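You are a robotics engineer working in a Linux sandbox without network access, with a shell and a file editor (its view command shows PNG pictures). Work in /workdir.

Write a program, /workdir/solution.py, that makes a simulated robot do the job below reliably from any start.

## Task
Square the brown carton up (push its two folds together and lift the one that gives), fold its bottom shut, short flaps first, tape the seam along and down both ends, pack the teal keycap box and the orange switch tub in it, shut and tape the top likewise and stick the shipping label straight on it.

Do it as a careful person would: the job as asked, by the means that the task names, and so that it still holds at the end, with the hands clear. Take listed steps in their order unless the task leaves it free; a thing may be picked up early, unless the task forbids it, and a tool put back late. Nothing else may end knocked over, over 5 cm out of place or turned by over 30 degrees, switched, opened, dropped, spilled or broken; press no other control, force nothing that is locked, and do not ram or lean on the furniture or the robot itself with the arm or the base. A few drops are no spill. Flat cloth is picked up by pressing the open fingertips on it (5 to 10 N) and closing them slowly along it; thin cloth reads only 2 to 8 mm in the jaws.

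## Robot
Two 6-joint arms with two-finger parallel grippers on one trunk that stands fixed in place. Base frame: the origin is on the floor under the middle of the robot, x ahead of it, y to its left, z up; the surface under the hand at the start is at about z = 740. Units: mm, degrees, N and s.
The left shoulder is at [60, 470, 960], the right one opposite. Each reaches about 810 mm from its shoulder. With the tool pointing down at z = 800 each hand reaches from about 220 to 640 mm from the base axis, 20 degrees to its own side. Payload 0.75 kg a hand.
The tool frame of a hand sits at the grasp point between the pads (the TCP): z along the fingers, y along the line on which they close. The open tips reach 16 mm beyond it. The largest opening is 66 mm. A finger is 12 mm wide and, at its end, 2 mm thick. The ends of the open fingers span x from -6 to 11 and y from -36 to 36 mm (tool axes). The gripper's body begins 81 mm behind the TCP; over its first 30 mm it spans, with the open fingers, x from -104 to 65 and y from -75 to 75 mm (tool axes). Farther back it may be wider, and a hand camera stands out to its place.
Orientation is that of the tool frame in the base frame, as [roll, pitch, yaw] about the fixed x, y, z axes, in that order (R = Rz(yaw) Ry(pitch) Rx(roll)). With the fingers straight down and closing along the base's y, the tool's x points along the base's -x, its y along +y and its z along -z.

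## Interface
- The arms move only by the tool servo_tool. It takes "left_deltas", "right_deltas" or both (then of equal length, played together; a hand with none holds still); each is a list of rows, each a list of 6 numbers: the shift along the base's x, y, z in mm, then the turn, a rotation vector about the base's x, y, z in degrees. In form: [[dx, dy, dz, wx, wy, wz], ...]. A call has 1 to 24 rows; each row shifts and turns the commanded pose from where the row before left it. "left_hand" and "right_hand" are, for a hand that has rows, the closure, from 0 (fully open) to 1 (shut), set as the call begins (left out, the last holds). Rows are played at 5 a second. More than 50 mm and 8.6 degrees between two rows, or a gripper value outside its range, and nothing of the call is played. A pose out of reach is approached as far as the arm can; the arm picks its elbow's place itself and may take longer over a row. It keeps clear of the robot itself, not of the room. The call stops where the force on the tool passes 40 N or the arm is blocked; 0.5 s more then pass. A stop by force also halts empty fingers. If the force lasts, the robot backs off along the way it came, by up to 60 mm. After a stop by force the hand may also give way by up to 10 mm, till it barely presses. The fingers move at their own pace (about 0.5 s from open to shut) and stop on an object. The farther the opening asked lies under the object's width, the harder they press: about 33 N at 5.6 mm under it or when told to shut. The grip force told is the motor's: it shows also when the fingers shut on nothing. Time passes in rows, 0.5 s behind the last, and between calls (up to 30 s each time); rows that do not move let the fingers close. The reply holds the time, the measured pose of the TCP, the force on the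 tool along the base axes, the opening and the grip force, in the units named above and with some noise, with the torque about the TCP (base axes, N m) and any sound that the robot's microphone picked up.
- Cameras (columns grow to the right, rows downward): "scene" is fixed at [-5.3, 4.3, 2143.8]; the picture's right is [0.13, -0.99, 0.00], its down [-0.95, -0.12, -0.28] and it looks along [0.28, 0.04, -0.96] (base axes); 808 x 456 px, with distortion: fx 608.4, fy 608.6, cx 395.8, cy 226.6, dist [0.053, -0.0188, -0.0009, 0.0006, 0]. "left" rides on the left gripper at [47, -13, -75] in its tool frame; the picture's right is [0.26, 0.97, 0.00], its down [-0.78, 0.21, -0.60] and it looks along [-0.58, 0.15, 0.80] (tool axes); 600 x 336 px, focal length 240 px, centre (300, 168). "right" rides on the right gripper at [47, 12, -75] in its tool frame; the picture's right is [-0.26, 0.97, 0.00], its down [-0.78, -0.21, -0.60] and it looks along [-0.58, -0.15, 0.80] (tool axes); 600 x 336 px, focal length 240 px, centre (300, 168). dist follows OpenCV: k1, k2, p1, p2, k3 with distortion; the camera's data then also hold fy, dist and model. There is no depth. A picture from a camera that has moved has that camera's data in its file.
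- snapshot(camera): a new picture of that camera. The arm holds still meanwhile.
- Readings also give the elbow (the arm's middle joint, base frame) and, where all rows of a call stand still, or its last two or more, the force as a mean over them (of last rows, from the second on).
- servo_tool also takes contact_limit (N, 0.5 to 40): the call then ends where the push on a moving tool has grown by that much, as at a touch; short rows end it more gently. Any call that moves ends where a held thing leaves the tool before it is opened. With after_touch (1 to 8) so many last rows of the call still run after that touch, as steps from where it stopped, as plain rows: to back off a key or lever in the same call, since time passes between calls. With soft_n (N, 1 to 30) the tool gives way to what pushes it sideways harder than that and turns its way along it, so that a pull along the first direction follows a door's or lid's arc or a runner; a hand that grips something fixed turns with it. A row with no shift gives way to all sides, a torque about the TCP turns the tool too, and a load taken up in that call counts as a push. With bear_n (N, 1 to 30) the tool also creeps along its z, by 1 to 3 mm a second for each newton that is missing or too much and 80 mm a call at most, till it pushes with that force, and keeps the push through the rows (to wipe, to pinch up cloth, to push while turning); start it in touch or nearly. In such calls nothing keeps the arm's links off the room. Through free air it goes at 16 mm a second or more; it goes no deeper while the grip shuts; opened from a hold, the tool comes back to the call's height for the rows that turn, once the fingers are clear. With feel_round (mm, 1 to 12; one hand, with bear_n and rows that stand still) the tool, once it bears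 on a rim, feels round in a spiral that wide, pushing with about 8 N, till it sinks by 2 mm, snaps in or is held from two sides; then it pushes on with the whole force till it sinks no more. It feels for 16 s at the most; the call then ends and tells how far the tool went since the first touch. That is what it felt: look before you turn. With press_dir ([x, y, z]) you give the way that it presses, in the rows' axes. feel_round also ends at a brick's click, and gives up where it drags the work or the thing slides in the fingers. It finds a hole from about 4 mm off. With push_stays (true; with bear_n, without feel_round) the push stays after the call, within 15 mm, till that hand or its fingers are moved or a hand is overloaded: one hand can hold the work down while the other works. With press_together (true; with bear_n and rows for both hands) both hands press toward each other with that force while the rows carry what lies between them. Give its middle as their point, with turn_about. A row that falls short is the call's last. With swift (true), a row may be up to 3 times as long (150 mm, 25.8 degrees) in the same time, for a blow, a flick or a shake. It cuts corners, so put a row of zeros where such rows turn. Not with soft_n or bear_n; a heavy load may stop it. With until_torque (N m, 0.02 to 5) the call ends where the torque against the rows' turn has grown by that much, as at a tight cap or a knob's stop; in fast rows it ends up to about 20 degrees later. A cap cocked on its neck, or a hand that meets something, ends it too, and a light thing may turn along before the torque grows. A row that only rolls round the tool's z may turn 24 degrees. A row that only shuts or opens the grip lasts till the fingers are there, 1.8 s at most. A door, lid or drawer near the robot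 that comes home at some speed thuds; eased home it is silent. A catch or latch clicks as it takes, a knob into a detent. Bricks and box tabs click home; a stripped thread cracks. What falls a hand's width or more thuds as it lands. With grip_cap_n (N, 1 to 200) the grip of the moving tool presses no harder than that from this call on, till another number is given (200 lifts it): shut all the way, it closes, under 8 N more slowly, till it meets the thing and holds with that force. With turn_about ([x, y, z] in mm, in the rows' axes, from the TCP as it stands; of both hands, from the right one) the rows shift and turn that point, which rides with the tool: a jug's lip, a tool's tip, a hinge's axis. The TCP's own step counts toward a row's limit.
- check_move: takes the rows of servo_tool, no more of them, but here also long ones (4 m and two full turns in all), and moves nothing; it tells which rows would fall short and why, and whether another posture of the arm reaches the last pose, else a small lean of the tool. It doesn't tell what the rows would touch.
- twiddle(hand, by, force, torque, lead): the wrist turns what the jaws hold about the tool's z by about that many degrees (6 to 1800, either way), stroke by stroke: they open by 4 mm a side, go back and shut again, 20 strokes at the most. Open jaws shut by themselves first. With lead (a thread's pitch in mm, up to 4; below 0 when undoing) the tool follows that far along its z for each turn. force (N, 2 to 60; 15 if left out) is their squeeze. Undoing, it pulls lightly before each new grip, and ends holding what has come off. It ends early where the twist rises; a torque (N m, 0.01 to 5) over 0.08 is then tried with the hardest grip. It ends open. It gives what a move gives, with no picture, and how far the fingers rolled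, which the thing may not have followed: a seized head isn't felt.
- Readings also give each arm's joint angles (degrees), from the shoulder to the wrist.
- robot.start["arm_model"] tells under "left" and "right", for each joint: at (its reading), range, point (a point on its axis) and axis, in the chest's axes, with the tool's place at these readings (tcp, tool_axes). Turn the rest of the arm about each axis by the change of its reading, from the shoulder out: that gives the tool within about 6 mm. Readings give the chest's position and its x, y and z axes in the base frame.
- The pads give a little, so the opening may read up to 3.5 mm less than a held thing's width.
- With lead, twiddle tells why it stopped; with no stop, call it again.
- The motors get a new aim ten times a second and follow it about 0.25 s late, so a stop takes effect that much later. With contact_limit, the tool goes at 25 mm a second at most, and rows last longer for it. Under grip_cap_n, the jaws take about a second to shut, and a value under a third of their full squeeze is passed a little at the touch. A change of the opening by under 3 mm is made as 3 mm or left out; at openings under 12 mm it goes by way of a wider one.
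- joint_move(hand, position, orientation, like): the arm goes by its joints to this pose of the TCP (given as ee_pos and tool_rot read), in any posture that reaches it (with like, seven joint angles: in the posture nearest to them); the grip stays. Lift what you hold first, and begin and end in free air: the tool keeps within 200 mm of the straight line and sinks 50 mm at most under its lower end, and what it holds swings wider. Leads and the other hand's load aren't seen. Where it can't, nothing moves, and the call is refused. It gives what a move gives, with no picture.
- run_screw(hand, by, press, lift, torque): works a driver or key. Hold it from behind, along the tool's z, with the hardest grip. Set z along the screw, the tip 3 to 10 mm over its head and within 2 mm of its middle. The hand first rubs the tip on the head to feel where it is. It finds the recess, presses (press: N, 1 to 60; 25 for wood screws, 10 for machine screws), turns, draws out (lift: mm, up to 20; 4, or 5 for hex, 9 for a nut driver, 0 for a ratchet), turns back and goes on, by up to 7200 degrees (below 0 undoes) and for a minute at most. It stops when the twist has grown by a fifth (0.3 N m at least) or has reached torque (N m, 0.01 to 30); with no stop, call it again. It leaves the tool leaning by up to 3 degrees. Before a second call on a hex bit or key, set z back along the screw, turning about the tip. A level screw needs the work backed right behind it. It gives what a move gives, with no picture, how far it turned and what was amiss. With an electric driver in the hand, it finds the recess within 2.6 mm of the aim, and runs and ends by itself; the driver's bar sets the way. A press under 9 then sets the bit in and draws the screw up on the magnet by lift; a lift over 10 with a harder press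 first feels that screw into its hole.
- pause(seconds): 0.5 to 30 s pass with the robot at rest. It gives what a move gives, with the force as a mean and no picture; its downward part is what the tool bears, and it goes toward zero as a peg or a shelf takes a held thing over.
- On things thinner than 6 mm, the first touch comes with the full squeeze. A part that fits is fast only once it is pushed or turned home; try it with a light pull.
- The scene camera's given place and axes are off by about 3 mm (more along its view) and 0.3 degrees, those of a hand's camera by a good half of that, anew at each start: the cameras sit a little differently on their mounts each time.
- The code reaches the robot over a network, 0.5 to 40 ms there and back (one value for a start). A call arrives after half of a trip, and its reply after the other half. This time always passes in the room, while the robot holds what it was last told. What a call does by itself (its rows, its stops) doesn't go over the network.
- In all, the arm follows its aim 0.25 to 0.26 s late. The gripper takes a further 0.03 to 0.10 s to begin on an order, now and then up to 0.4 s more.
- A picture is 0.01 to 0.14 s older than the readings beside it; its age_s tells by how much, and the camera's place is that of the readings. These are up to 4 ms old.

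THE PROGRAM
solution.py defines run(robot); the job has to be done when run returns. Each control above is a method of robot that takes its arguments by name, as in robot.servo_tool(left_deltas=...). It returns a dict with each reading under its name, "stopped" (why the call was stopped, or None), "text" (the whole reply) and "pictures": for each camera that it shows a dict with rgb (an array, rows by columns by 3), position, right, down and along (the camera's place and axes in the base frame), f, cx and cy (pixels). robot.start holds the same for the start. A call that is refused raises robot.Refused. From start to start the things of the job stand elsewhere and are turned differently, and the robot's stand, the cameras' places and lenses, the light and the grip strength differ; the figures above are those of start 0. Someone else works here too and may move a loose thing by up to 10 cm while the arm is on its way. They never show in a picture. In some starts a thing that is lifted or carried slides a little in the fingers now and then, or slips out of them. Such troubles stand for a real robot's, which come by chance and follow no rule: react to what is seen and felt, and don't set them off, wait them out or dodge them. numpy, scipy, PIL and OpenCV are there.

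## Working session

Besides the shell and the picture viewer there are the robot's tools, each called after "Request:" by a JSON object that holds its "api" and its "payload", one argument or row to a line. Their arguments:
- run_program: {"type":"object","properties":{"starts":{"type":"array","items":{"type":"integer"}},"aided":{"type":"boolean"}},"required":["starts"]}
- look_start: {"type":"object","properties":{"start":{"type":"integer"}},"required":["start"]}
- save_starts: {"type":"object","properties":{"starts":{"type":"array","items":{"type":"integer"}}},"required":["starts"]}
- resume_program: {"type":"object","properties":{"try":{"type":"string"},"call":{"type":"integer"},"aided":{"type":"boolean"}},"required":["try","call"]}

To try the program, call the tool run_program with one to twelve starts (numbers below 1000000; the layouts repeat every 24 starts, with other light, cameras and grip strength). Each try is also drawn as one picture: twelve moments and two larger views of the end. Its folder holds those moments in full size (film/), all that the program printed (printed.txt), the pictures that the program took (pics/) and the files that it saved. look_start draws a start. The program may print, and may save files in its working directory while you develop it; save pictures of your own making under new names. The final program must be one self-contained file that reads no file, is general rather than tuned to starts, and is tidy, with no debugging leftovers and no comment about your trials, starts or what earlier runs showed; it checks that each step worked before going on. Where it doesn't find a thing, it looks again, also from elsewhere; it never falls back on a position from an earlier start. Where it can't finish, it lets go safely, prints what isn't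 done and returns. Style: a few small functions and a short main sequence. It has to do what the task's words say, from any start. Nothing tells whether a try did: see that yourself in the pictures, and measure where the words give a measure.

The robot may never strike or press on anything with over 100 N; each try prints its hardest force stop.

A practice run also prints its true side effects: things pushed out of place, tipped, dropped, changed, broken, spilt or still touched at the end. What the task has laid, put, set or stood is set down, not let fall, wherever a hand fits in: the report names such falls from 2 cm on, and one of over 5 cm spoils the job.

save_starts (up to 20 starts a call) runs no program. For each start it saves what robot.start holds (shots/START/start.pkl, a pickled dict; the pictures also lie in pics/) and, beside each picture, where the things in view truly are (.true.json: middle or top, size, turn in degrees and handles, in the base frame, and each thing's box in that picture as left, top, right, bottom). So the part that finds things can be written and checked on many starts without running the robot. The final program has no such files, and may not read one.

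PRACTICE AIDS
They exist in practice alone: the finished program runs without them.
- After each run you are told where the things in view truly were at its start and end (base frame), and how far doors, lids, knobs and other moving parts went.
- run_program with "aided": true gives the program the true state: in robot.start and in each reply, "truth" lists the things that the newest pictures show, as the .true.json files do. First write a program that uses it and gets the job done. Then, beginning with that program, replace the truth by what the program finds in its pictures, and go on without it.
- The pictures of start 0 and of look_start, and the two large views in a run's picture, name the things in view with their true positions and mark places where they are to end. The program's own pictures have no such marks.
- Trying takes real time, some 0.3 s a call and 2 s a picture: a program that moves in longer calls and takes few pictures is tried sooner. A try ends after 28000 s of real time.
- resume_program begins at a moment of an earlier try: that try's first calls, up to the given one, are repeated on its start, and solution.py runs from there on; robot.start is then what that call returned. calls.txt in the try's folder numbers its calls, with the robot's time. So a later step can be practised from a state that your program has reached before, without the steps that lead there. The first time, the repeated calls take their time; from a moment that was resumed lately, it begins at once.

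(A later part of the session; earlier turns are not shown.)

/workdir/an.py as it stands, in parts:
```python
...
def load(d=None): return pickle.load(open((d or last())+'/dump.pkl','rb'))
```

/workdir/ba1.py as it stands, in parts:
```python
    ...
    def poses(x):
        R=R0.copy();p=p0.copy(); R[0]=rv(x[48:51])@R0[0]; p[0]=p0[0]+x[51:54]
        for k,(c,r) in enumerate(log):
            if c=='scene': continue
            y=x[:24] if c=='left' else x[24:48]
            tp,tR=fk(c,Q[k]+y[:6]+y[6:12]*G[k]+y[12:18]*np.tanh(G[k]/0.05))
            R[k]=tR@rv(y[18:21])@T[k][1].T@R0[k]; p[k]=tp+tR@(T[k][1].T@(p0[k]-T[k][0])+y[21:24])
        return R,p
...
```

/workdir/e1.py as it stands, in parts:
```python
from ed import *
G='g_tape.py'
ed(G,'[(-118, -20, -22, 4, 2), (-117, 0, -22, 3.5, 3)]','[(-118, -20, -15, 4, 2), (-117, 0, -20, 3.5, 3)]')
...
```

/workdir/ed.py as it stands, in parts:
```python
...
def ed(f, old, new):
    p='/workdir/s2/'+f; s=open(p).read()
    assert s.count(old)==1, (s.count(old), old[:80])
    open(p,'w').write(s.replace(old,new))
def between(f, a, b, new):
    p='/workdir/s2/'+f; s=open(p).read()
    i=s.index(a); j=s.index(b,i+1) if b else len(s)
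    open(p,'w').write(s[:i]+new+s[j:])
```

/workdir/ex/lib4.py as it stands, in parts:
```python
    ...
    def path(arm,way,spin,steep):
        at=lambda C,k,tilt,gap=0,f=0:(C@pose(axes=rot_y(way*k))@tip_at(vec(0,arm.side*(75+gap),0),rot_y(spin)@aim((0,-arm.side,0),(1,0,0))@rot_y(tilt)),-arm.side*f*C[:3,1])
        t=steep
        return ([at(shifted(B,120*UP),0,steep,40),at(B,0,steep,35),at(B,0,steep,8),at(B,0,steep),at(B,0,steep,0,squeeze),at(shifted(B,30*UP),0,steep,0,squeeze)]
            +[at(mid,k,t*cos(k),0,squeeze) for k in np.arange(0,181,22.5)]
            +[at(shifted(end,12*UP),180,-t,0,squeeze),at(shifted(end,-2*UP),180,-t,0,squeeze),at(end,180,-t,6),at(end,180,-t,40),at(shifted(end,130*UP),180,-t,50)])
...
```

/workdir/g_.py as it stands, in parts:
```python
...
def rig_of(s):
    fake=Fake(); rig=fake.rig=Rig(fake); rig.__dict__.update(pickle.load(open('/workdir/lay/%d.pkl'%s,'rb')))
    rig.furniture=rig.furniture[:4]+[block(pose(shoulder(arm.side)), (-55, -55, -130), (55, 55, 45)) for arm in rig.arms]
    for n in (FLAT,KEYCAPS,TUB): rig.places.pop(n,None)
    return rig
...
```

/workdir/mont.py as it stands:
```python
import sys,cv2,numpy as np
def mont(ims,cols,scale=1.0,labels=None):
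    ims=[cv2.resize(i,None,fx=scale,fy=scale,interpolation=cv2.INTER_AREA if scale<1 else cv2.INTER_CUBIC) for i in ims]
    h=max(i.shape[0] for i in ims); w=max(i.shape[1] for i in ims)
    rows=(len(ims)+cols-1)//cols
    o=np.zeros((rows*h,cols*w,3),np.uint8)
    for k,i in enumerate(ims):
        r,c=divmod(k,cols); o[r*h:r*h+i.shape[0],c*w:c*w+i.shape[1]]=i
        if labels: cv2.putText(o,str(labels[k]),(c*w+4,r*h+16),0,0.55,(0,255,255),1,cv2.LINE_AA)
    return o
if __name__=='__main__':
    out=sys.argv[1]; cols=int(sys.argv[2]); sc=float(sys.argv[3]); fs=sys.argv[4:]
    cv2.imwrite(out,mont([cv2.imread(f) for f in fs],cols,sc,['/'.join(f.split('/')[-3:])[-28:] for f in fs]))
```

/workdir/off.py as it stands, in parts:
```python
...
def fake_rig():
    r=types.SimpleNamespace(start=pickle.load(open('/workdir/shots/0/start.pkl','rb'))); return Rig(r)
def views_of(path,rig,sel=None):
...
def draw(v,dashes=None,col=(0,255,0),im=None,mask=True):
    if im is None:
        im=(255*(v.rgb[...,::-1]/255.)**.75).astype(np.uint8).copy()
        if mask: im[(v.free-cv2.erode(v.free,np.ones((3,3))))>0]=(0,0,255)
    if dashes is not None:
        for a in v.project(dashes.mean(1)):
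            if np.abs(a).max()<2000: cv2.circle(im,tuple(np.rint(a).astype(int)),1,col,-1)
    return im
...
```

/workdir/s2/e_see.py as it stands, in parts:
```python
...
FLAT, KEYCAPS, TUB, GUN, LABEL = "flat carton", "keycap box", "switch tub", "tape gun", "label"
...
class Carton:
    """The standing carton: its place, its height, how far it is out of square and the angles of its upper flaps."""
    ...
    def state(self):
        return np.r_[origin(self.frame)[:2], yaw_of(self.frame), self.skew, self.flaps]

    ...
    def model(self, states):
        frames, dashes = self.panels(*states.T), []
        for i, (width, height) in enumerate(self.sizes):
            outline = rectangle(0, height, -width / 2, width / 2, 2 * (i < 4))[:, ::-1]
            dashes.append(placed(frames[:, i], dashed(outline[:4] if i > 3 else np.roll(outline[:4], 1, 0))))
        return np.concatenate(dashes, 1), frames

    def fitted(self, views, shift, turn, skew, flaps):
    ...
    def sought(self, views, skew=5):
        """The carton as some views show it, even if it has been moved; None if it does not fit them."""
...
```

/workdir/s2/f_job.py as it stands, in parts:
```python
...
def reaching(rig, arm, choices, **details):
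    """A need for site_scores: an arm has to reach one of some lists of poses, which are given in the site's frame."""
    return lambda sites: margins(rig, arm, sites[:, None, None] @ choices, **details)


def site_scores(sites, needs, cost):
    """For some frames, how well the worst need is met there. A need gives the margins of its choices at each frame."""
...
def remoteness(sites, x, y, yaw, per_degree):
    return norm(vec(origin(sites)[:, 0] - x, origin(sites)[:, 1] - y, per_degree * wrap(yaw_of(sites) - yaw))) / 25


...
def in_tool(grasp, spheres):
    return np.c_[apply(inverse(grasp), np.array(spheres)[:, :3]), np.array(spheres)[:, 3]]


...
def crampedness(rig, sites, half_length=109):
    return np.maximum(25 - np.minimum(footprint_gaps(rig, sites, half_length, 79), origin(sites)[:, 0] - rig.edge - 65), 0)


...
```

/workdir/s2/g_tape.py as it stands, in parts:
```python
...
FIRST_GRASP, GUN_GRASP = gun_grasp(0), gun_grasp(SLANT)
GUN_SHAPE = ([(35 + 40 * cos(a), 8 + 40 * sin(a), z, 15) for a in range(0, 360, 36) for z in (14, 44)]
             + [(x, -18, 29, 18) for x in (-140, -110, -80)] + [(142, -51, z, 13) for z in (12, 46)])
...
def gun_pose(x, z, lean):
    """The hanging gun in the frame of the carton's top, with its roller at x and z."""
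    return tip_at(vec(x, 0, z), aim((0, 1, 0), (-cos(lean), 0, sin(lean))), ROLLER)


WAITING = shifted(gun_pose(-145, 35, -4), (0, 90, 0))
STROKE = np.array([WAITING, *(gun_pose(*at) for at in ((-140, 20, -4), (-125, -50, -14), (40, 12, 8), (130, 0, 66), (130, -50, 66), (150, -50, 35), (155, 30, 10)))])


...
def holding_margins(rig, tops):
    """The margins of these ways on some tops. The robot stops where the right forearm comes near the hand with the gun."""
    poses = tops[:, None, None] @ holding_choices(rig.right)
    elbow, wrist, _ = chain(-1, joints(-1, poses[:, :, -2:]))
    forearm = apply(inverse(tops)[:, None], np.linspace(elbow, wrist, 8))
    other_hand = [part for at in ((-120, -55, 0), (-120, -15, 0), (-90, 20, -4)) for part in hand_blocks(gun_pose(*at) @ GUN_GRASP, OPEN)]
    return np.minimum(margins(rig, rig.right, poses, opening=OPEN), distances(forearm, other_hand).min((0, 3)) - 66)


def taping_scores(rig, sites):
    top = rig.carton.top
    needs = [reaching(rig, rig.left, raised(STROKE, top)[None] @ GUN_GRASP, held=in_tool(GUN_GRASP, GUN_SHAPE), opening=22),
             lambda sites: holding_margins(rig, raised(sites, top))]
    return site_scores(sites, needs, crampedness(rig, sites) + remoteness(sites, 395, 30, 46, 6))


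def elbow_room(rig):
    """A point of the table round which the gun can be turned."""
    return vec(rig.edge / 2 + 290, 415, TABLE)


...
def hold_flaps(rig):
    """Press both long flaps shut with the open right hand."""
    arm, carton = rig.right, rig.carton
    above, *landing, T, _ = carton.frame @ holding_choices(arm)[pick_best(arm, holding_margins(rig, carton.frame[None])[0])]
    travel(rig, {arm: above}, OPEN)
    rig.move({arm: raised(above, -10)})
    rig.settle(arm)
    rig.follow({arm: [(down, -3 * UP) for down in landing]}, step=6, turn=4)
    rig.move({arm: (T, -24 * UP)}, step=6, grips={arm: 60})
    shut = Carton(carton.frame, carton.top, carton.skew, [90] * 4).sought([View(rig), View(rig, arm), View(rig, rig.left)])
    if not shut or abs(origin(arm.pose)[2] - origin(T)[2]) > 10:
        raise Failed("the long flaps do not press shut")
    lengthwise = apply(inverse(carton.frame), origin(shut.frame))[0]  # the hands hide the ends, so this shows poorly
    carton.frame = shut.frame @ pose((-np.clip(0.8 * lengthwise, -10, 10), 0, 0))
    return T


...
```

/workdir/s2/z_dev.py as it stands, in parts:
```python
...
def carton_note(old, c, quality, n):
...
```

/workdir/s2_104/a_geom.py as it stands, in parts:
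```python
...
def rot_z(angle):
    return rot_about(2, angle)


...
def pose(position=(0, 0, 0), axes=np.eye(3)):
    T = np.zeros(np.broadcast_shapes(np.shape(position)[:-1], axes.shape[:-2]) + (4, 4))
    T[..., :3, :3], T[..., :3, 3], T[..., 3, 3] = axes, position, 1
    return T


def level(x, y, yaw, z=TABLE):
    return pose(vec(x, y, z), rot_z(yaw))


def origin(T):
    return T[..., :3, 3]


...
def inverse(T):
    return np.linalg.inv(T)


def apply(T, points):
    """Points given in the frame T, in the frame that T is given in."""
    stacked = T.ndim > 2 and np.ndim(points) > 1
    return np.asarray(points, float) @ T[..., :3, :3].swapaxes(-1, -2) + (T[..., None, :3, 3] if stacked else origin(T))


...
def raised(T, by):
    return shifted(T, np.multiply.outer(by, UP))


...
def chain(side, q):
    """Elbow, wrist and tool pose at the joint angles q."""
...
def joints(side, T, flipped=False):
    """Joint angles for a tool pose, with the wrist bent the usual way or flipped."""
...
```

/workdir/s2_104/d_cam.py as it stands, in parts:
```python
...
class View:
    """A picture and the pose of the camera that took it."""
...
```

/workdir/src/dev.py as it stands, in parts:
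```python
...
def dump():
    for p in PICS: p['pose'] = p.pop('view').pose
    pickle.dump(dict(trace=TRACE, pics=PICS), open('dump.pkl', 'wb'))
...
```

```bash
cd /workdir && grep -n "^carton\|TROUBLE\|STAGE\|^gun" runs/105_start48/log.txt | cut -c1-150 | sed -n '8,40p'; python3 - <<'EOF'
from off import *
d='runs/105_start48'; rig=fake_rig(); P=pickle.load(open(d+'/dump.pkl','rb'))['pics']
idx=[i for i,p in enumerate(P) if p['where'].startswith('hold_flaps')][:3]; print(idx)
V=views_of(d,rig,idx); st,q,t=P[idx[-1]]['fit']; print(st,q,t)
c=Carton(level(*st[:3]),170,0,[90]*4)
ims=[draw(v,c.model(c.state()[None])[0][0]) for v in V]
ims[0]=cv2.resize(ims[0][40:376,100:700],(600,336))
cv2.imwrite('v/a.png',np.vstack([np.hstack(ims[:2]),np.hstack([ims[2],ims[2]*0])]))
EOF
```

```text
388:carton #302 P67 q0.33 [381 168  72   3  66   0  85  -1] true [390. 172.  70.   2.  64.  -1.  86.  -0.]
405:carton #314 P70 q0.32 [383  52  27   5  67   1  70   0] true [387.  55.  25.   3.  64.  -0.  69.  -0.]
453:carton #353 P73 q0.35 [382  50  20   3  88  51  86  46] true [386.  53.  18.   0.  88.  52.  87.  46.]
455:== STAGE fold_flaps call 354 t 506 cpu 67 grip 27.6 MB 319
470:carton #365 P76 q0.31 [392  35  48   1  83  51  84  47] 
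532:gun q0.43 [-4.4  4.6 -6.4 -0.4 -7.2  0. ] true [ 5.4 -1.6 -4.5] roller err [ 3.2 -4.7 -4.3]
545:carton #416 P92 q0.13 [392  32  46   0  90  90  90  90] true [396.  36.  47.   1.  90.  90.  90.  90.]
566:TROUBLE tape_seam the long flaps do not press shut #431 [('run_tape', 2134), ('hold_flaps', 2047)]
579:carton #441 P97 q0.30 [389  16  48   2  83  52  84  54] 
623:gun q0.43 [-4.3  4.2 -5.4  0.3 -3.8  0.3] true [ 2.4 -1.1 -3.5] roller err [ 3.3 -5.  -2.4]
636:carton #482 P109 q0.18 [398   6  48   0  90  90  90  90] true [395.  19.  47.   2.  90.  90.  90.  90.]
658:TROUBLE tape_seam the left arm does not reach [ 282. -145. 1117.] #497 [('run_tape', 2135), ('tape_near_end', 2106)]
671:carton #507 P114 q0.32 [389  -1  47   6  87  53  87  55] 
686:carton #518 P117 q0.32 [391  35  48   0  82  52  84  54] true [396.  38.  46.   0.  87.  52.  87.  52.]
728:gun q0.44 [-4.9  4.6 -5.6  0.1 -7.3 -0.3] true [ 5.5 -0.9 -3.4] roller err [ 4.5 -3.7 -3.6]
741:carton #557 P129 q0.12 [394  34  48   0  90  90  90  90] true [398.  38.  48.   1.  90.  90.  90.  90.]
762:TROUBLE tape_seam the long flaps do not press shut #572 [('run_tape', 2134), ('hold_flaps', 2047)]
775:carton #582 P134 q0.30 [392  20  49   3  80  52  85  54] 
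817:TROUBLE tape_seam a move fell short: stopped in row 12 (left hand): the held thing left the tool #610 [('fetch_gun', 1992), ('raise_gun', 1945)]
830:carton #620 P144 q0.31 [392  20  49   2  80  52  85  55] 
874:gun q0.43 [-3.9  4.8 -5.2  0.  -2.9 -0.3] true [ 1.4 -1.2 -4.2] roller err [ 3.1 -3.9 -4.1]
885:carton #659 P156 q0.13 [390  19  49   0  90  90  90  90] true [396.  22.  49.   2.  90.  90.  90.  90.]
906:TROUBLE tape_seam the long flaps do not press shut #674 [('run_tape', 2134), ('hold_flaps', 2047)]
911:TROUBLE run the long flaps do not press shut #678 [('run_tape', 2134), ('hold_flaps', 2047)]
[92, 93, 94]
[391.6  32.5  45.5   0.   90.   90.   90.   90. ] 0.1348000947433507 [395.9  36.3  46.9   0.8  90.   90.3  90.   90.3]
```

View /workdir/v/a.png

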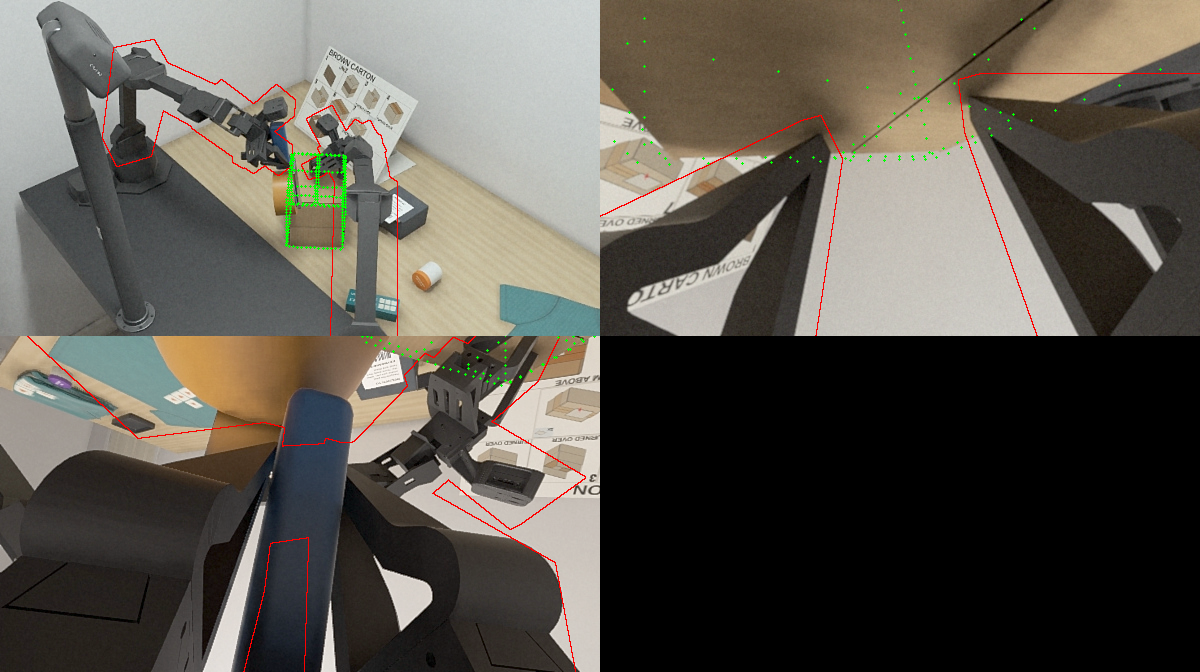

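```bash
cd /workdir && cat t_h.py; python3 t_h.py 2>&1 | tail -50 | cut -c1-150; sed -n '/^def crampedness/,/^class /p' s2/f_job.py | head -120
```

```text
import glob,re,numpy as np
for f in sorted(glob.glob('runs/10[2-5]_*/log.txt')):
    L=open(f).read().split('\n'); out=[]; last=None; pend=False
    for l in L:
        if l.startswith('gun q'): pend=True
        m=re.match(r'carton #\d+ P\d+ q([\d.]+) \[(.*?)\]',l)
        if m:
            v=np.array(m.group(2).split(),float)
            if pend and last is not None: out.append('q%s %s>%s'%(m.group(1)[1:],last[:3].astype(int),(v-last)[:3].astype(int))); pend=False
            last=v
    if out: print(f[5:-8].replace('_start','/'),*[re.sub(r'\s+',' ',o).replace('[ ','[') for o in out])
104/24 q.29 [392 38 47]>[3 -1 1] q.24 [368 40 48]>[0 -1 -1]
104/26 q.27 [397 38 43]>[4 -2 4] q.17 [396 37 43]>[4 -3 2]
104/27 q.31 [395 36 44]>[-2 -3 1] q.26 [393 38 44]>[-3 -2 1] q.23 [394 37 44]>[-4 0 1]
104/29 q.27 [365 38 47]>[1 1 2] q.22 [363 37 48]>[-1 -2 0]
104/37 q.25 [354 52 44]>[3 3 1] q.23 [377 82 43]>[4 2 -1]
104/41 q.28 [395 36 44]>[3 -1 2] q.22 [395 37 49]>[-3 -5 0]
104/42 q.26 [390 36 44]>[6 -1 3] q.24 [389 36 42]>[-4 -2 1]
104/43 q.26 [397 39 44]>[-1 -1 1] q.19 [397 39 45]>[0 2 0]
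104/44 q.28 [387 39 43]>[-1 -2 2] q.23 [386 38 42]>[3 3 -1]
104/45 q.28 [377 38 46]>[3 1 4] q.29 [379 36 47]>[0 -1 2] q.21 [365 38 46]>[-1 -1 0]
104/46 q.26 [390 36 43]>[4 -3 3] q.20 [388 34 43]>[1 -6 2]
105/48 q.13 [392 35 48]>[0 -3 -2] q.18 [389 16 48]>[9 -10 0] q.12 [391 35 48]>[3 -1 0] q.13 [392 20 49]>[-2 -1 0]
105/49 q.31 [367 37 47]>[1 0 1] q.24 [356 51 51]>[1 -6 4]
105/50 q.26 [391 38 42]>[12 -3 6]
105/52 q.28 [399 38 43]>[2 -2 0] q.27 [399 36 44]>[-3 0 0]
105/54 q.30 [367 38 47]>[2 -2 1] q.30 [366 39 47]>[0 -3 2]
105/55 q.24 [392 38 43]>[5 -3 4] q.20 [391 38 43]>[-2 -2 2]
105/56 q.28 [396 37 43]>[2 0 1] q.23 [393 37 44]>[-3 0 0]
105/57 q.28 [401 36 44]>[8 -4 4] q.29 [401 37 43]>[9 -1 4] q.27 [400 37 44]>[-2 -1 -1]
105/58 q.27 [390 37 43]>[6 -3 5] q.18 [389 38 46]>[-1 -3 -1]
105/59 q.30 [388 35 43]>[2 0 2] q.27 [386 34 43]>[-2 0 1]
105/60 q.29 [388 39 44]>[-1 -2 1] q.21 [386 37 42]>[2 1 2]
105/66 q.31 [397 38 44]>[1 -2 0] q.27 [396 36 43]>[1 0 2]
def crampedness(rig, sites, half_length=109):
    return np.maximum(25 - np.minimum(footprint_gaps(rig, sites, half_length, 79), origin(sites)[:, 0] - rig.edge - 65), 0)


def swivel(rig, way):
    """Draw the open carton along a way by a long flap."""
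    arm, carton = rig.left, rig.carton
    which = RIGHT if carton.flaps[LEFT] > 25 else LEFT
    flap = inverse(carton.frame) @ carton.flap(which, carton.flaps[which])
    pinches = [flap @ pose((0, 0, FLAP - 35), rot_x(tilt) @ aim(-UP, (spin, 0, 0))) for spin in (1, -1) for tilt in (-20, 0, 20)]
    choices = [[way[0] @ pinch @ pose((0, 0, -70)), *(way @ pinch), way[-1] @ pinch @ pose((0, 0, -70))] for pinch in pinches]
    above, *path, away = best_poses(rig, arm, choices, (), 40)
    travel(rig, {arm: above}, 40)
    rig.move({arm: path[0]}, step=15)
    rig.grip({arm: 0})
    rig.follow({arm: path[1:]}, step=12)
    rig.grip({arm: 30})
    rig.move({arm: away})


def corner_pose(side, end, turn, spin, tilt, gap=0, up=0):
    """An open hand astride one of the carton's upright edges, in the frame of the top."""
    inward = bearing(-end * side, -side)
    between = vec(109 * end * side, 79 * side, up - 30) + rot_z(inward - end * turn) @ (33, 0, 0)
    facing = rot_z(inward + end * turn)
    return tip_at(between - facing @ (4 + gap, 0, 0), facing @ rot_y(180 - tilt) @ rot_z(spin))


def slide_shut(rig, way):
    """Slide the shut carton along a way, with two opposite corners in the open hands."""
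    stations = (0, 24, 80), (0, 24), (0,), (len(way) // 2,), (-1,), (-1, 24), (-1, 24, 80)

    def best_hold(arm, end):
        holds = list(itertools.product([end], (19, 8, 26), (0, 180), (35, 45, 55)))
        choices = np.array([[way[i] @ corner_pose(arm.side, *hold, *off) for i, *off in stations] for hold in holds])
        scores = margins(rig, arm, choices, (), OPEN) - np.abs(np.array(holds)[:, 1] - 19) / 3
        return scores.max(), holds[scores.argmax()]

    best = max(({arm: best_hold(arm, end) for arm in rig.arms} for end in (1, -1)), key=lambda pair: min(pair.values()))

    def both(frame, *off, push=0):
        poses = {arm: frame @ corner_pose(arm.side, *hold, *off) for arm, (_, hold) in best.items()}
        return {arm: (T, push * unit(origin(poses[rig.other(arm)]) - origin(T))) for arm, T in poses.items()}

    travel(rig, poses_of(both(way[0], 24, 80)), OPEN)
    rig.follow(together([both(way[0], 24), both(way[0], 10)]), step=15)
    rig.follow(together([both(frame, push=2.5) for frame in way]), step=8, turn=3, batch=12)
    rig.follow(together([both(way[-1], 24), both(way[-1], 24, 80)]), step=12)


def bring(rig, move, scores_at, yaws):
    """Move the carton until it stands about as well as it can."""
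    for attempt in range(5):
        carton = rig.carton
        site = better_site(rig, scores_at, raised(carton.frame, -carton.top), np.arange(max(rig.edge + 100, 320), 440, 12),
                           range(-40, 180, 15), yaws, tolerance=5 + 2 * attempt)
        if site is None:
            return
        move(rig, stepped(carton.frame, difference(carton.frame, raised(site, carton.top)) * np.linspace(0, 1, 6)[:, None]))
        rig.carton = Carton(site, carton.top, carton.skew, carton.flaps)
        observe(rig, skew=abs(carton.skew) + 5)
    raise Failed("the carton does not go where it is needed")


# ---------------------------------------------------------------- folding the flaps

LED = 49  # the angle to which the right long flap is led over the short ones


def sprung(angle):
    """The angle to which a flap springs back from an angle that it was creased to."""
    return np.sign(angle) * np.clip(0.6 * abs(angle) - 7, 0, 70)


def push_along(rig, paths):
    """Lead hands along their paths a little at a time, and give up where they are held back."""
    for first in range(0, len(next(iter(paths.values()))), 2):
        rig.follow({arm: path[first:first + 2] for arm, path in paths.items()}, step=10)
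        if max(norm(origin(arm.pose) - origin(arm.target)) for arm in paths) > 24:
            raise Failed("a flap is stuck")


class Stroke:
```

```bash
cd /workdir && cat g_.py; cat > t_s.py <<'EOF'
from g_ import *
for s,top in ((9,170),(2,170),(2,98)):
    rig=rig_of(s); rig.carton=Carton(level(390,36,44),top)
    for n in (FLAT,KEYCAPS,TUB): rig.places.pop(n,None)
    print('layout',s,'top',top,'edge',rig.edge)
    for yaw in (36,40,44,48,52):
        print('yaw',yaw)
        for y in (20,35,50,65):
            sites=level(np.arange(340,420,12.),y,yaw)
            a=reaching(rig, rig.left, raised(STROKE, top)[None] @ GUN_GRASP, held=in_tool(GUN_GRASP, GUN_SHAPE), opening=22)(sites).max(1)
            b=holding_margins(rig, raised(sites, top)).max(1)
            print('  y',y,' '.join('%4d/%-4d'%(max(p,-99),max(q,-99)) for p,q in zip(a,b)))
EOF
python3 t_s.py
```

```text
import sys; sys.argv=['x']
exec(open('dry.py').read().split("if __name__")[0])
def rig_of(s):
    fake=Fake(); rig=fake.rig=Rig(fake); rig.__dict__.update(pickle.load(open('/workdir/lay/%d.pkl'%s,'rb')))
    rig.furniture=rig.furniture[:4]+[block(pose(shoulder(arm.side)), (-55, -55, -130), (55, 55, 45)) for arm in rig.arms]
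    for n in (FLAT,KEYCAPS,TUB): rig.places.pop(n,None)
    return rig
if __name__=='__main__':
  for s in (4,3,6):
    rig=rig_of(s); print('start',s,'edge',rig.edge, 'label',origin(rig.places[LABEL]).round())
    for far in (60,68):
      ST=np.array([gun_pose(*at) for at in ((-135, -46, -4), (-95,-46,-4),(-98, 28, -4), (40, 12, 8), (130, 0, far), (130, -50, far), (100,-50,far), (150, -50, 35))])
      sites=level(*combinations(np.arange(max(rig.edge+90,300),440,15),range(-60,200,20),range(25,91,5)))
      L=[margins(rig,rig.left,sites[:,None]@raised(ST,top)@GUN_GRASP,held=in_tool(GUN_GRASP,GUN_SHAPE),opening=22) for top in (UPRIGHT,UPSIDE_DOWN)]
      ok=np.minimum(*L)>-5; S=sites[ok]
      R=[margins(rig,rig.right,S[:,None,None]@np.stack([raised(holding_poses(), top + up) for up in (0, 60)], 1),opening=OPEN).max(1) for top in (UPRIGHT,UPSIDE_DOWN)]
      gap=footprint_gaps(rig,S,109,79)
      sc=np.min([L[0][ok],L[1][ok],*R,gap-10],0)
      for yaw in range(25,91,5):
        m=np.abs(yaw_of(S)-yaw)<1
        if m.any(): i=np.where(m)[0][sc[m].argmax()]; print(' far',far,'yaw',yaw,origin(S[i])[:2],[round(v[i]) for v in (L[0][ok],L[1][ok],*R,gap)], 'n>8',(sc[m]>8).sum())
layout 9 top 170 edge 298.0
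yaw 36
  y 20   17/17     17/17     17/17     17/17     10/17    -99/18    -99/18  
  y 35   17/18     17/18     17/18     17/18     14/18    -99/18    -99/18  
  y 50   17/18     17/18     17/18     17/18     16/18    -99/18    -99/18  
  y 65   17/18     17/18     17/18     17/18     17/18    -99/18    -99/18  
yaw 40
  y 20   17/17     17/17     17/17     17/17     17/17     17/17     16/18  
  y 35   17/17     17/17     17/17     17/18     17/18     17/18     17/18  
  y 50   17/18     17/18     17/18     17/18     17/18     17/18     17/18  
  y 65   17/18     17/18     17/18     17/18     17/18     17/18     17/18  
yaw 44
  y 20   17/17     17/17     17/17     17/17     17/16     17/15     17/14  
  y 35   17/17     17/17     17/17     17/17     17/17     17/16     17/15  
  y 50   17/17     17/17     17/18     17/18     17/17     17/17     17/16  
  y 65   17/18     17/18     17/18     17/18     17/18     17/17     17/17  
yaw 48
  y 20   17/16     17/15     17/14     17/12     17/10     17/8      17/5   
  y 35   17/17     17/16     17/15     17/14     17/12     17/10     17/8   
  y 50   17/17     17/16     17/16     17/15     17/14     17/13     17/10  
  y 65   17/18     17/17     17/16     17/16     17/15     17/14     17/12  
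yaw 52
  y 20   17/10     13/8       6/5      -4/2     -99/-1    -99/-4    -99/-7  
  y 35   17/12     17/9      17/7      17/4      17/1      17/-1     17/-4  
  y 50   17/14     17/11     17/9      17/6      17/3      17/1      17/0   
  y 65   17/15     17/13     17/11     17/9      17/7      17/4      17/-5  
layout 2 top 170 edge 294.0
yaw 36
  y 20   17/17     17/17     17/17     17/17     10/17    -99/18    -99/18  
  y 35   17/18     17/18     17/18     17/18     14/18    -99/18    -99/18  
  y 50   17/18     17/18     17/18     17/18     16/18    -99/18    -99/18  
  y 65   17/18     17/18     17/18     17/18     17/18    -99/18    -99/18  
yaw 40
  y 20   17/17     17/17     17/17     17/17     17/17     17/17     16/18  
  y 35   17/17     17/17     17/17     17/18     17/18     17/18     17/18  
  y 50   17/18     17/18     17/18     17/18     17/18     17/18     17/18  
  y 65   17/18     17/18     17/18     17/18     17/18     17/18     17/18  
yaw 44
  y 20   17/17     17/17     17/17     17/17     17/16     17/15     17/14  
  y 35   17/17     17/17     17/17     17/17     17/17     17/16     17/15  
  y 50   17/17     17/17     17/18     17/18     17/17     17/17     17/16  
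  y 65   17/18     17/18     17/18     17/18     17/18     17/17     17/17  
yaw 48
  y 20   17/16     17/15     17/14     17/12     17/10     17/8      17/5   
  y 35   17/17     17/16     17/15     17/14     17/12     17/10     17/8   
  y 50   17/17     17/16     17/16     17/15     17/14     17/13     17/10  
  y 65   17/18     17/17     17/16     17/16     17/15     17/14     17/12  
yaw 52
  y 20   17/10     13/8       6/5      -4/2     -99/-1    -99/-4    -99/-7  
  y 35   17/12     17/9      17/7      17/4      17/1      17/-1     17/-4  
  y 50   17/14     17/11     17/9      17/6      17/3      17/1      17/0   
  y 65   17/15     17/13     17/11     17/9      17/7      17/4      17/-5  
layout 2 top 98 edge 294.0
yaw 36
  y 20  -13/18    -12/18    -12/17     -4/16     -5/15    -99/14    -99/17  
  y 35  -14/18    -12/18    -12/17     -4/16     -2/15    -99/17    -99/17  
  y 50  -14/18    -12/18    -12/17     -4/17      0/17    -99/17    -99/17  
  y 65  -14/18    -12/18    -12/17     -4/17      1/17    -99/18    -99/18  
yaw 40
  y 20  -12/15    -12/15     -7/14      4/13     10/15     10/17     -1/17  
  y 35  -12/16    -12/15     -7/14      4/16     10/17     12/17      0/17  
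  y 50  -12/16    -12/15     -7/17      4/17     10/17     13/17      2/17  
  y 65  -12/16    -12/17     -7/17      4/17     10/17     14/17      3/18  
yaw 44
  y 20  -12/11     -9/9       1/13      9/17     17/17     17/16     17/15  
  y 35  -12/13     -9/13      1/17      9/17     17/17     17/17     17/16  
  y 50  -12/14     -9/17      1/17      9/17     17/17     17/17     17/16  
  y 65  -12/17     -9/17      1/17      9/17     17/17     17/17     17/17  
yaw 48
  y 20  -10/12      0/13      9/11     17/11     17/9      17/7      17/7   
  y 35  -10/16      0/16      9/15     17/14     17/12     17/11     17/9   
  y 50  -10/17      0/17      9/16     17/16     17/14     17/13     17/11  
  y 65  -10/17      0/17      9/17     17/16     17/15     17/14     17/13  
yaw 52
  y 20    0/5       9/4      17/2      17/1      17/0      17/-1     17/-4  
  y 35    0/9       9/8      16/6      17/4      17/3      17/1      17/0   
  y 50    0/13      9/11     16/9      17/8      17/6      17/4      17/0   
  y 65    0/15      9/14     16/12     17/10     17/8      17/5      17/1   
```

```bash
cd /workdir && grep -B12 -m1 "TROUBLE.*does not reach" runs/105_start57/log.txt | cut -c1-200 | grep -v PIC | head -8;  grep -n -B30 -m1 "TROUBLE.*does not reach" runs/105_start57/log.txt | grep -A1 "^[0-9]*-\[\|roller" | cut -c1-200|tail -5; grep -h -B1 -A0 "^\[" runs/105_start57/log.txt runs/105_start48/log.txt | cut -c1-160; grep -h "meet the other" runs/104_start45/log.txt runs/105_start50/log.txt | head -3 | cut -c1-420; grep -n "def room" -B8 -A8 s2/a_geom.py
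```

```text
 #324 let_go:1221 l[451 461 763] e[ 3 -2 -1] F[0 0 5] w49.8    
 #325 let_go:1222 l[447 459 860] e[ 0 -4 -3] F[-1  0 -4] w49.8    fbf=52
 plan overviews:940 l 19
 #326 overviews:940 l[ 339  528 1002] e[ 5 -2 -8] F[5 1 1] w65.8    
 #327 overviews:940 l[ 333  528 1006] e[ 0 -3 -3] F[5 1 1] w65.8    
 #328 overviews:940    
find tape gun m0.76 q0.40 [489 489] 12 err [-0.9  0.4] -0.5
find upended tape gun m0.55 q0.07 [392 424] 46
395-[ 76.2  48.8  11.2 -24.8  85.8  27.3]
396- #314 withdraw:1111 l[ 205  -41 1189] e[ 0  0 -6] F[ -1  12 -11] w21.8 slip[ 4 -2 -6]    bbf=90 bw=90 fbf=90 rbf=90 rw=89
carton #313 P60 q0.28 [409  32  48   0  90  90  90  90] 
[ 76.2  48.8  11.2 -24.8  85.8  27.3]
--
carton #482 P109 q0.18 [398   6  48   0  90  90  90  90] true [395.  19.  47.   2.  90.  90.  90.  90.]
[ 77.7  49.5  11.2 -25.7  84.9  28.7]
TROUBLE tape_seam a move fell short: row 1 (row 1: the arm would meet the other arm #376 [('tape_near_end', 2068), ('press_wall', 2045)]
TROUBLE tape_seam a move fell short: row 4 (row 4: the arm would meet the other arm #556 [('catch', 2095), ('press_wall', 2088)]
167-    lift = lean - arccos((upper ** 2 + reach ** 2 - FOREARM ** 2) / (2 * upper * reach)) - bearing(*UPPER_ARM[::-2])
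168-    dip = lean + arccos((FOREARM ** 2 + reach ** 2 - upper ** 2) / (2 * FOREARM * reach))
169-    M = (rot_z(bearing(x, y)) @ rot_y(dip)).swapaxes(-1, -2) @ T[..., :3, :3]
170-    sign = -1 if flipped else 1
171-    return vec(-side * bearing(x, y), lift, dip - lift, -side * bearing(sign * M[..., 0, 2], sign * M[..., 1, 2]),
172-               sign * arccos(M[..., 2, 2]), -side * bearing(-sign * M[..., 2, 0], sign * M[..., 2, 1]))
173-
174-
175:def room(q):
176-    """How many degrees the joints are from their ends and from a straight wrist."""
177-    return np.minimum(np.minimum(q - LOWEST, HIGHEST - q).min(-1), np.abs(q[..., 4]) - 12)
```

```bash
cd /workdir && python3 - <<'EOF'
import sys; sys.path.insert(0,'/workdir')
from ed import *
ed('g_tape.py','''STROKE = np.array([WAITING, *(gun_pose(*at) for at in ((-140, 20, -4), (-125, -50, -14), (40, 12, 8), (130, 0, 66), (130, -50, 66), (150, -50, 35), (155, 30, 10)))])
''','''STROKE = np.array([WAITING, *(gun_pose(*at) for at in ((-146, 24, -11), (-125, -50, -14), (40, 12, 8), (130, 0, 66),
                                                       (130, -50, 66), (150, -50, 35), (155, 30, 10)))])
DRAGGED = pose((3, -5, 0), rot_z(4))  # how far the carton may go along as its long flaps are pressed shut
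''')
between('g_tape.py','def taping_scores','def elbow_room','''def taping_scores(rig, sites):
    top = rig.carton.top
    stroke = raised(np.r_[STROKE, DRAGGED @ STROKE[1:3]], top)[None] @ GUN_GRASP
    needs = [reaching(rig, rig.left, stroke, held=in_tool(GUN_GRASP, GUN_SHAPE), opening=22),
             lambda sites: holding_margins(rig, raised(sites, top))]
    return site_scores(sites, needs, crampedness(rig, sites) + remoteness(sites, 385, 55, 44, 6))


''')
ed('g_tape.py','''    elbow, wrist, _ = chain(-1, joints(-1, poses[:, :, -2:]))
    forearm = apply(inverse(tops)[:, None], np.linspace(elbow, wrist, 8))
''','''    elbow, wrist, _ = chain(-1, joints(-1, poses[:, :, -2:]))
    forearm = apply(inverse(tops @ DRAGGED)[:, None], np.linspace(elbow, wrist, 8))
''')
ed('g_tape.py','''    shut = Carton(carton.frame, carton.top, carton.skew, [90] * 4).sought([View(rig), View(rig, arm), View(rig, rig.left)])
    if not shut or abs(origin(arm.pose)[2] - origin(T)[2]) > 10:''','''    views = [View(rig), View(rig, arm), View(rig, rig.left)]
    shut, quality = Carton(carton.frame, carton.top, 0, [90] * 4).fitted(views, 12, 10, 0, 0)
    carton_note(carton, shut, quality, 3)  # DEV
    if quality < 0.08 or abs(origin(arm.pose)[2] - origin(T)[2]) > 10:''')
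EOF
./mk.sh; cat > t_s.py <<'EOF'
from g_ import *
for s,top in ((2,170),(2,98)):
    rig=rig_of(s); rig.carton=Carton(level(390,36,44),top)
    print('layout',s,'top',top,'edge',rig.edge)
    for yaw in (36,40,44,48,52):
        print('yaw',yaw)
        for y in (35,50,65,80,95):
            sites=level(np.arange(340,420,12.),y,yaw)
            a=reaching(rig, rig.left, raised(np.r_[STROKE, DRAGGED @ STROKE[1:3]], top)[None] @ GUN_GRASP, held=in_tool(GUN_GRASP, GUN_SHAPE), opening=22)(sites).max(1)
            b=holding_margins(rig, raised(sites, top)).max(1)
            print('  y',y,' '.join('%4d/%-4d'%(max(p,-99),max(q,-99)) for p,q in zip(a,b)))
EOF
python3 t_s.py
```

```text
layout 2 top 170 edge 294.0
yaw 36
  y 35   17/12     17/12     17/12     17/12     14/12    -99/11    -99/10  
  y 50   17/12     17/12     17/12     17/12     16/12    -99/12    -99/11  
  y 65   17/12     17/12     17/12     17/12     17/12    -99/12    -99/12  
  y 80   17/12     17/12     17/12     17/12     17/12    -99/12    -99/7   
  y 95   17/12     17/12     17/12     17/12     17/7     -99/7     -99/-3  
yaw 40
  y 35   17/12     17/11     17/10     17/9      17/9      17/8      17/7   
  y 50   17/12     17/12     17/11     17/10     17/9      17/9      17/8   
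  y 65   17/12     17/12     17/11     17/11     17/10     17/9      17/7   
  y 80   17/12     17/12     17/12     17/11     17/11     17/7      17/7   
  y 95   17/12     17/12     17/12     17/7      17/7      17/5      17/-6  
yaw 44
  y 35   17/8      17/8      17/7      12/6       5/4      -4/2     -99/0   
  y 50   17/9      17/8      17/7      17/7      17/6      17/5      17/3   
  y 65   17/10     17/9      17/8      17/7      17/7      17/6      17/4   
  y 80   17/10     17/10     17/9      17/8      17/7      17/6      17/-6  
  y 95   17/11     17/10     17/10     17/7      17/7      17/-6     17/-99 
yaw 48
  y 35  -99/4     -99/1     -99/0     -99/-3    -99/-5    -99/-7    -99/-9  
  y 50   11/6       7/3       2/1      -6/-1    -99/-3    -99/-5    -99/-7  
  y 65   17/6      17/6      17/3      17/1      17/0      17/-3     17/-3  
  y 80   17/7      17/6      17/6      17/3      17/1      17/-7     17/-11 
  y 95   17/8      17/7      17/5      17/5      17/-6     17/-99    17/-99 
yaw 52
  y 35  -99/-5    -99/-7    -99/-10   -99/-12   -99/-15   -99/-18   -99/-20 
  y 50  -99/-3    -99/-6    -99/-8    -99/-10   -99/-13   -99/-15   -99/-16 
  y 65   -2/-2     -9/-4    -99/-6    -99/-8    -99/-10   -99/-12   -99/-22 
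  y 80   17/0      17/-1     17/-4     17/-6     17/-8     17/-18    17/-99 
  y 95   17/2      17/0      17/-1     17/-12    17/-99    17/-99    17/-99 
layout 2 top 98 edge 294.0
yaw 36
  y 35  -14/6     -12/6     -12/7      -4/11     -2/12    -99/12    -99/11  
  y 50  -14/7     -12/10    -12/12     -4/12      0/12    -99/12    -99/12  
  y 65  -14/12    -12/12    -12/12     -4/12      1/12    -99/12    -99/12  
  y 80  -14/12    -12/12    -12/12     -4/12      2/12    -99/12    -99/12  
  y 95  -14/12    -12/12    -12/12     -4/12      3/12    -99/12    -99/7   
yaw 40
  y 35  -12/4     -12/7      -7/11      4/10     10/9      12/8       0/8   
  y 50  -12/9     -12/12     -7/12      4/11     10/10     13/9       2/8   
  y 65  -12/12    -12/12     -7/12      4/11     10/10     14/10      3/9   
  y 80  -12/12    -12/12     -7/12      4/12     10/11     15/10      4/9   
  y 95  -12/12    -12/12     -7/12      4/12     10/11     15/7       4/7   
yaw 44
  y 35  -12/9      -9/8       1/7       9/6      17/5      17/4      17/1   
  y 50  -12/10     -9/9       1/8       9/7      17/6      17/5      17/3   
  y 65  -12/10     -9/10      1/9       9/8      17/7      17/6      17/5   
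  y 80  -12/11     -9/10      1/9       9/8      17/8      17/7      17/5   
  y 95  -12/11     -9/10      1/10      9/9      17/7      17/7      17/4   
yaw 48
  y 35  -10/1       0/0       9/0      17/-2     17/-4     17/-6     17/-7  
  y 50  -10/5       0/4       9/2      17/0      17/-1     17/-3     17/-6  
  y 65  -10/7       0/6       9/4      17/2      17/0      17/-2     17/-4  
  y 80  -10/8       0/7       9/6      17/3      17/1      17/0      17/-2  
  y 95  -10/8       0/7       9/6      17/6      17/3      17/1      17/-10 
yaw 52
  y 35    0/-5      9/-8      2/-10    -6/-11   -99/-13   -99/-14   -99/-17 
  y 50    0/-2      9/-5     16/-7     17/-9     17/-10    17/-13    17/-16 
  y 65    0/0       9/-2     16/-4     17/-6     17/-9     17/-12    17/-15 
  y 80    0/1       9/0      16/-3     17/-6     17/-8     17/-10    17/-12 
  y 95    0/2       9/0      16/-2     17/-4     17/-6     17/-18    17/-19 
```

```bash
cd /workdir && grep -n -B3 -A12 -m1 "meet the other" runs/105_start50/log.txt | cut -c1-520; grep -n -B4 -A14 -m1 "TROUBLE" runs/105_start54/log.txt | cut -c1-260
```

```text
716-find upended tape gun m0.61 q0.09 [418 456] 22
717-find overturned tape gun m0.76 q0.24 [418 457] -166
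718- #556 park:677 r[ 274 -572 1003] e[-3 -1 -2] F[ 0  0 -1] w65.6    C413,-227,164 fbf=51
719:TROUBLE tape_seam a move fell short: row 4 (row 4: the arm would meet the other arm #556 [('catch', 2095), ('press_wall', 2088)]
720- #557 withdraw:1110 l[ 333  529 1009] e[-2  0 -1] F[3 0 1] w65.9    C413,-227,164 fbf=51
721- #558 withdraw:1111 l[ 317  540 1076] e[ 0 -1  0] F[ 0  0 -4] w65.9    C413,-227,164 fbf=51
722- #559 withdraw:1110 r[ 274 -572 1003] e[-3 -1 -2] F[1 0 0] w65.6    C413,-227,164 fbf=51
723- #560 withdraw:1111 r[ 268 -570 1073] e[-1 -1 -1] F[ 0  0 -4] w65.6    C413,-227,164 fbf=51
724- plan views_of_carton:1067 l 19
725- plan views_of_carton:1067 r 19
726- #561 views_of_carton:1067 l[ 371  198 1157] e[ 0 -1  1] F[-8  3 -5] w65.9    C413,-227,164 fbf=51
727- #562 views_of_carton:1067 r[ 363 -178 1124] e[0 1 3] F[-6 -2 -3] w65.6    C413,-227,164 bbf=50 bw=91 fbf=51 lw=88 rw=88
728- #563 views_of_carton:1067    C413,-227,164 bbf=50 bw=91 fbf=51 lw=88 rw=88
729- #564 PIC 135 scene
730- #565 PIC 136 left
731- #566 PIC 137 right
761- #568 press_flat:1788 l[343 177 889] e[ 1  2 -3] F[-6  7  0] w65.5    C323,118,23 bbf=89 btf=44 bw=92 fbf=90 lbf=89 ltf=83 lw=87 rbf=89 rtf=96 rw=87
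762- #569 press_flat:1788 l[359 162 890] e[8 8 0] F[-6 13  4] w65.1    C336,112,20 bbf=89 btf=45 bw=92 fbf=90 ftf=3 lbf=89 ltf=83 lw=87 rbf=89 rtf=88 rw=87
763- #570 press_flat:1788 l[372 151 877] e[13 15  0] F[-5 17  9] w64.7    C351,106,16 bbf=89 btf=45 bw=92 fbf=90 ftf=5 lbf=89 ltf=84 lw=87 rbf=89 rtf=88 rw=87
764- #571 press_flat:1788 l[380 144 858] e[16 21  2] F[-6 19 13] w64.3    C361,102,13 bbf=89 btf=45 bw=92 fbf=89 ftf=8 lbf=89 ltf=84 lw=87 rbf=89 rtf=88 rw=87
765:TROUBLE fold_flaps a flap is stuck #571 [('crease_long_flaps', 1801), ('press_flat', 1788)]
766- #572 withdraw:1110 l[380 144 858] e[16 20  2] F[-5 19 12] w64.5    C361,102,13 bbf=89 btf=45 bw=92 fbf=89 ftf=9 lbf=89 ltf=84 lw=87 rbf=89 rtf=88 rw=87
767- #573 withdraw:1111 l[374 163 905] e[-18 -12 -15] F[ -4  -6 -15] w65.9    C356,127,14 bbf=89 btf=52 bw=92 fbf=89 ftf=-6 lbf=89 ltf=85 lw=87 rbf=89 rtf=88 rw=87
768- #574 withdraw:1110 r[332 -22 858] e[11  5  9] F[4 6 1] w25.0    C357,137,11 bbf=89 btf=37 bw=92 fbf=89 ftf=-9 lbf=89 ltf=82 lw=87 rbf=89 rtf=88 rw=87
769- #575 withdraw:1111 r[292 -18 894] e[20 -3  6] F[ 7  4 -4] w25.6    C361,129,-4 bbf=89 btf=19 bw=92 fbf=89 ftf=-7 lbf=89 ltf=78 lw=87 rbf=89 rtf=87 rw=87
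770- plan views_of_carton:1067 l 19
771- plan views_of_carton:1067 r 19
772- #576 views_of_carton:1067 l[ 331  224 1081] e[ 3  1 -3] F[-2  2 -1] w65.9  STOP stopped in row 8 (right hand): the held thing left the tool; the commanded pose is now the measured one  C325,129,4 bbf=89 btf=9 bw=92 fbf=89 ftf=-16 lbf=89 ltf=61 lw=87 rbf=8
773-TROUBLE fold_flaps a move fell short: stopped in row 8 (right hand): the held thing left the tool #576 [('observe', 1073), ('views_of_carton', 1067)]
774- #577 withdraw:1110 l[ 331  224 1081] e[0 0 0] F[-2  2 -1] w65.9    C325,129,4 bbf=89 btf=9 bw=92 fbf=89 ftf=-16 lbf=89 ltf=61 lw=87 rbf=89 rtf=87 rw=87
775- #578 withdraw:1111 l[ 343  257 1149] e[0 0 7] F[-6  1 -4] w65.9    C325,129,4 bbf=89 btf=9 bw=92 fbf=89 ftf=-16 lbf=89 ltf=61 lw=87 rbf=89 rtf=87 rw=87
776- #579 withdraw:1110 r[272  -9 904] e[ 1  6 16] F[ 0 -2  0] w43.5    C325,129,4 bbf=89 btf=9 bw=92 fbf=89 ftf=-16 lbf=89 ltf=61 lw=87 rbf=89 rtf=87 rw=87
777- #580 withdraw:1111 r[212   3 937] e[3 4 5] F[ 0 -1 -4] w43.5    C325,129,4 bbf=89 btf=9 bw=92 fbf=89 ftf=-16 lbf=89 ltf=61 lw=87 rbf=89 rtf=87 rw=87
778- plan views_of_carton:1067 l 19
779- plan views_of_carton:1067 r 19
```

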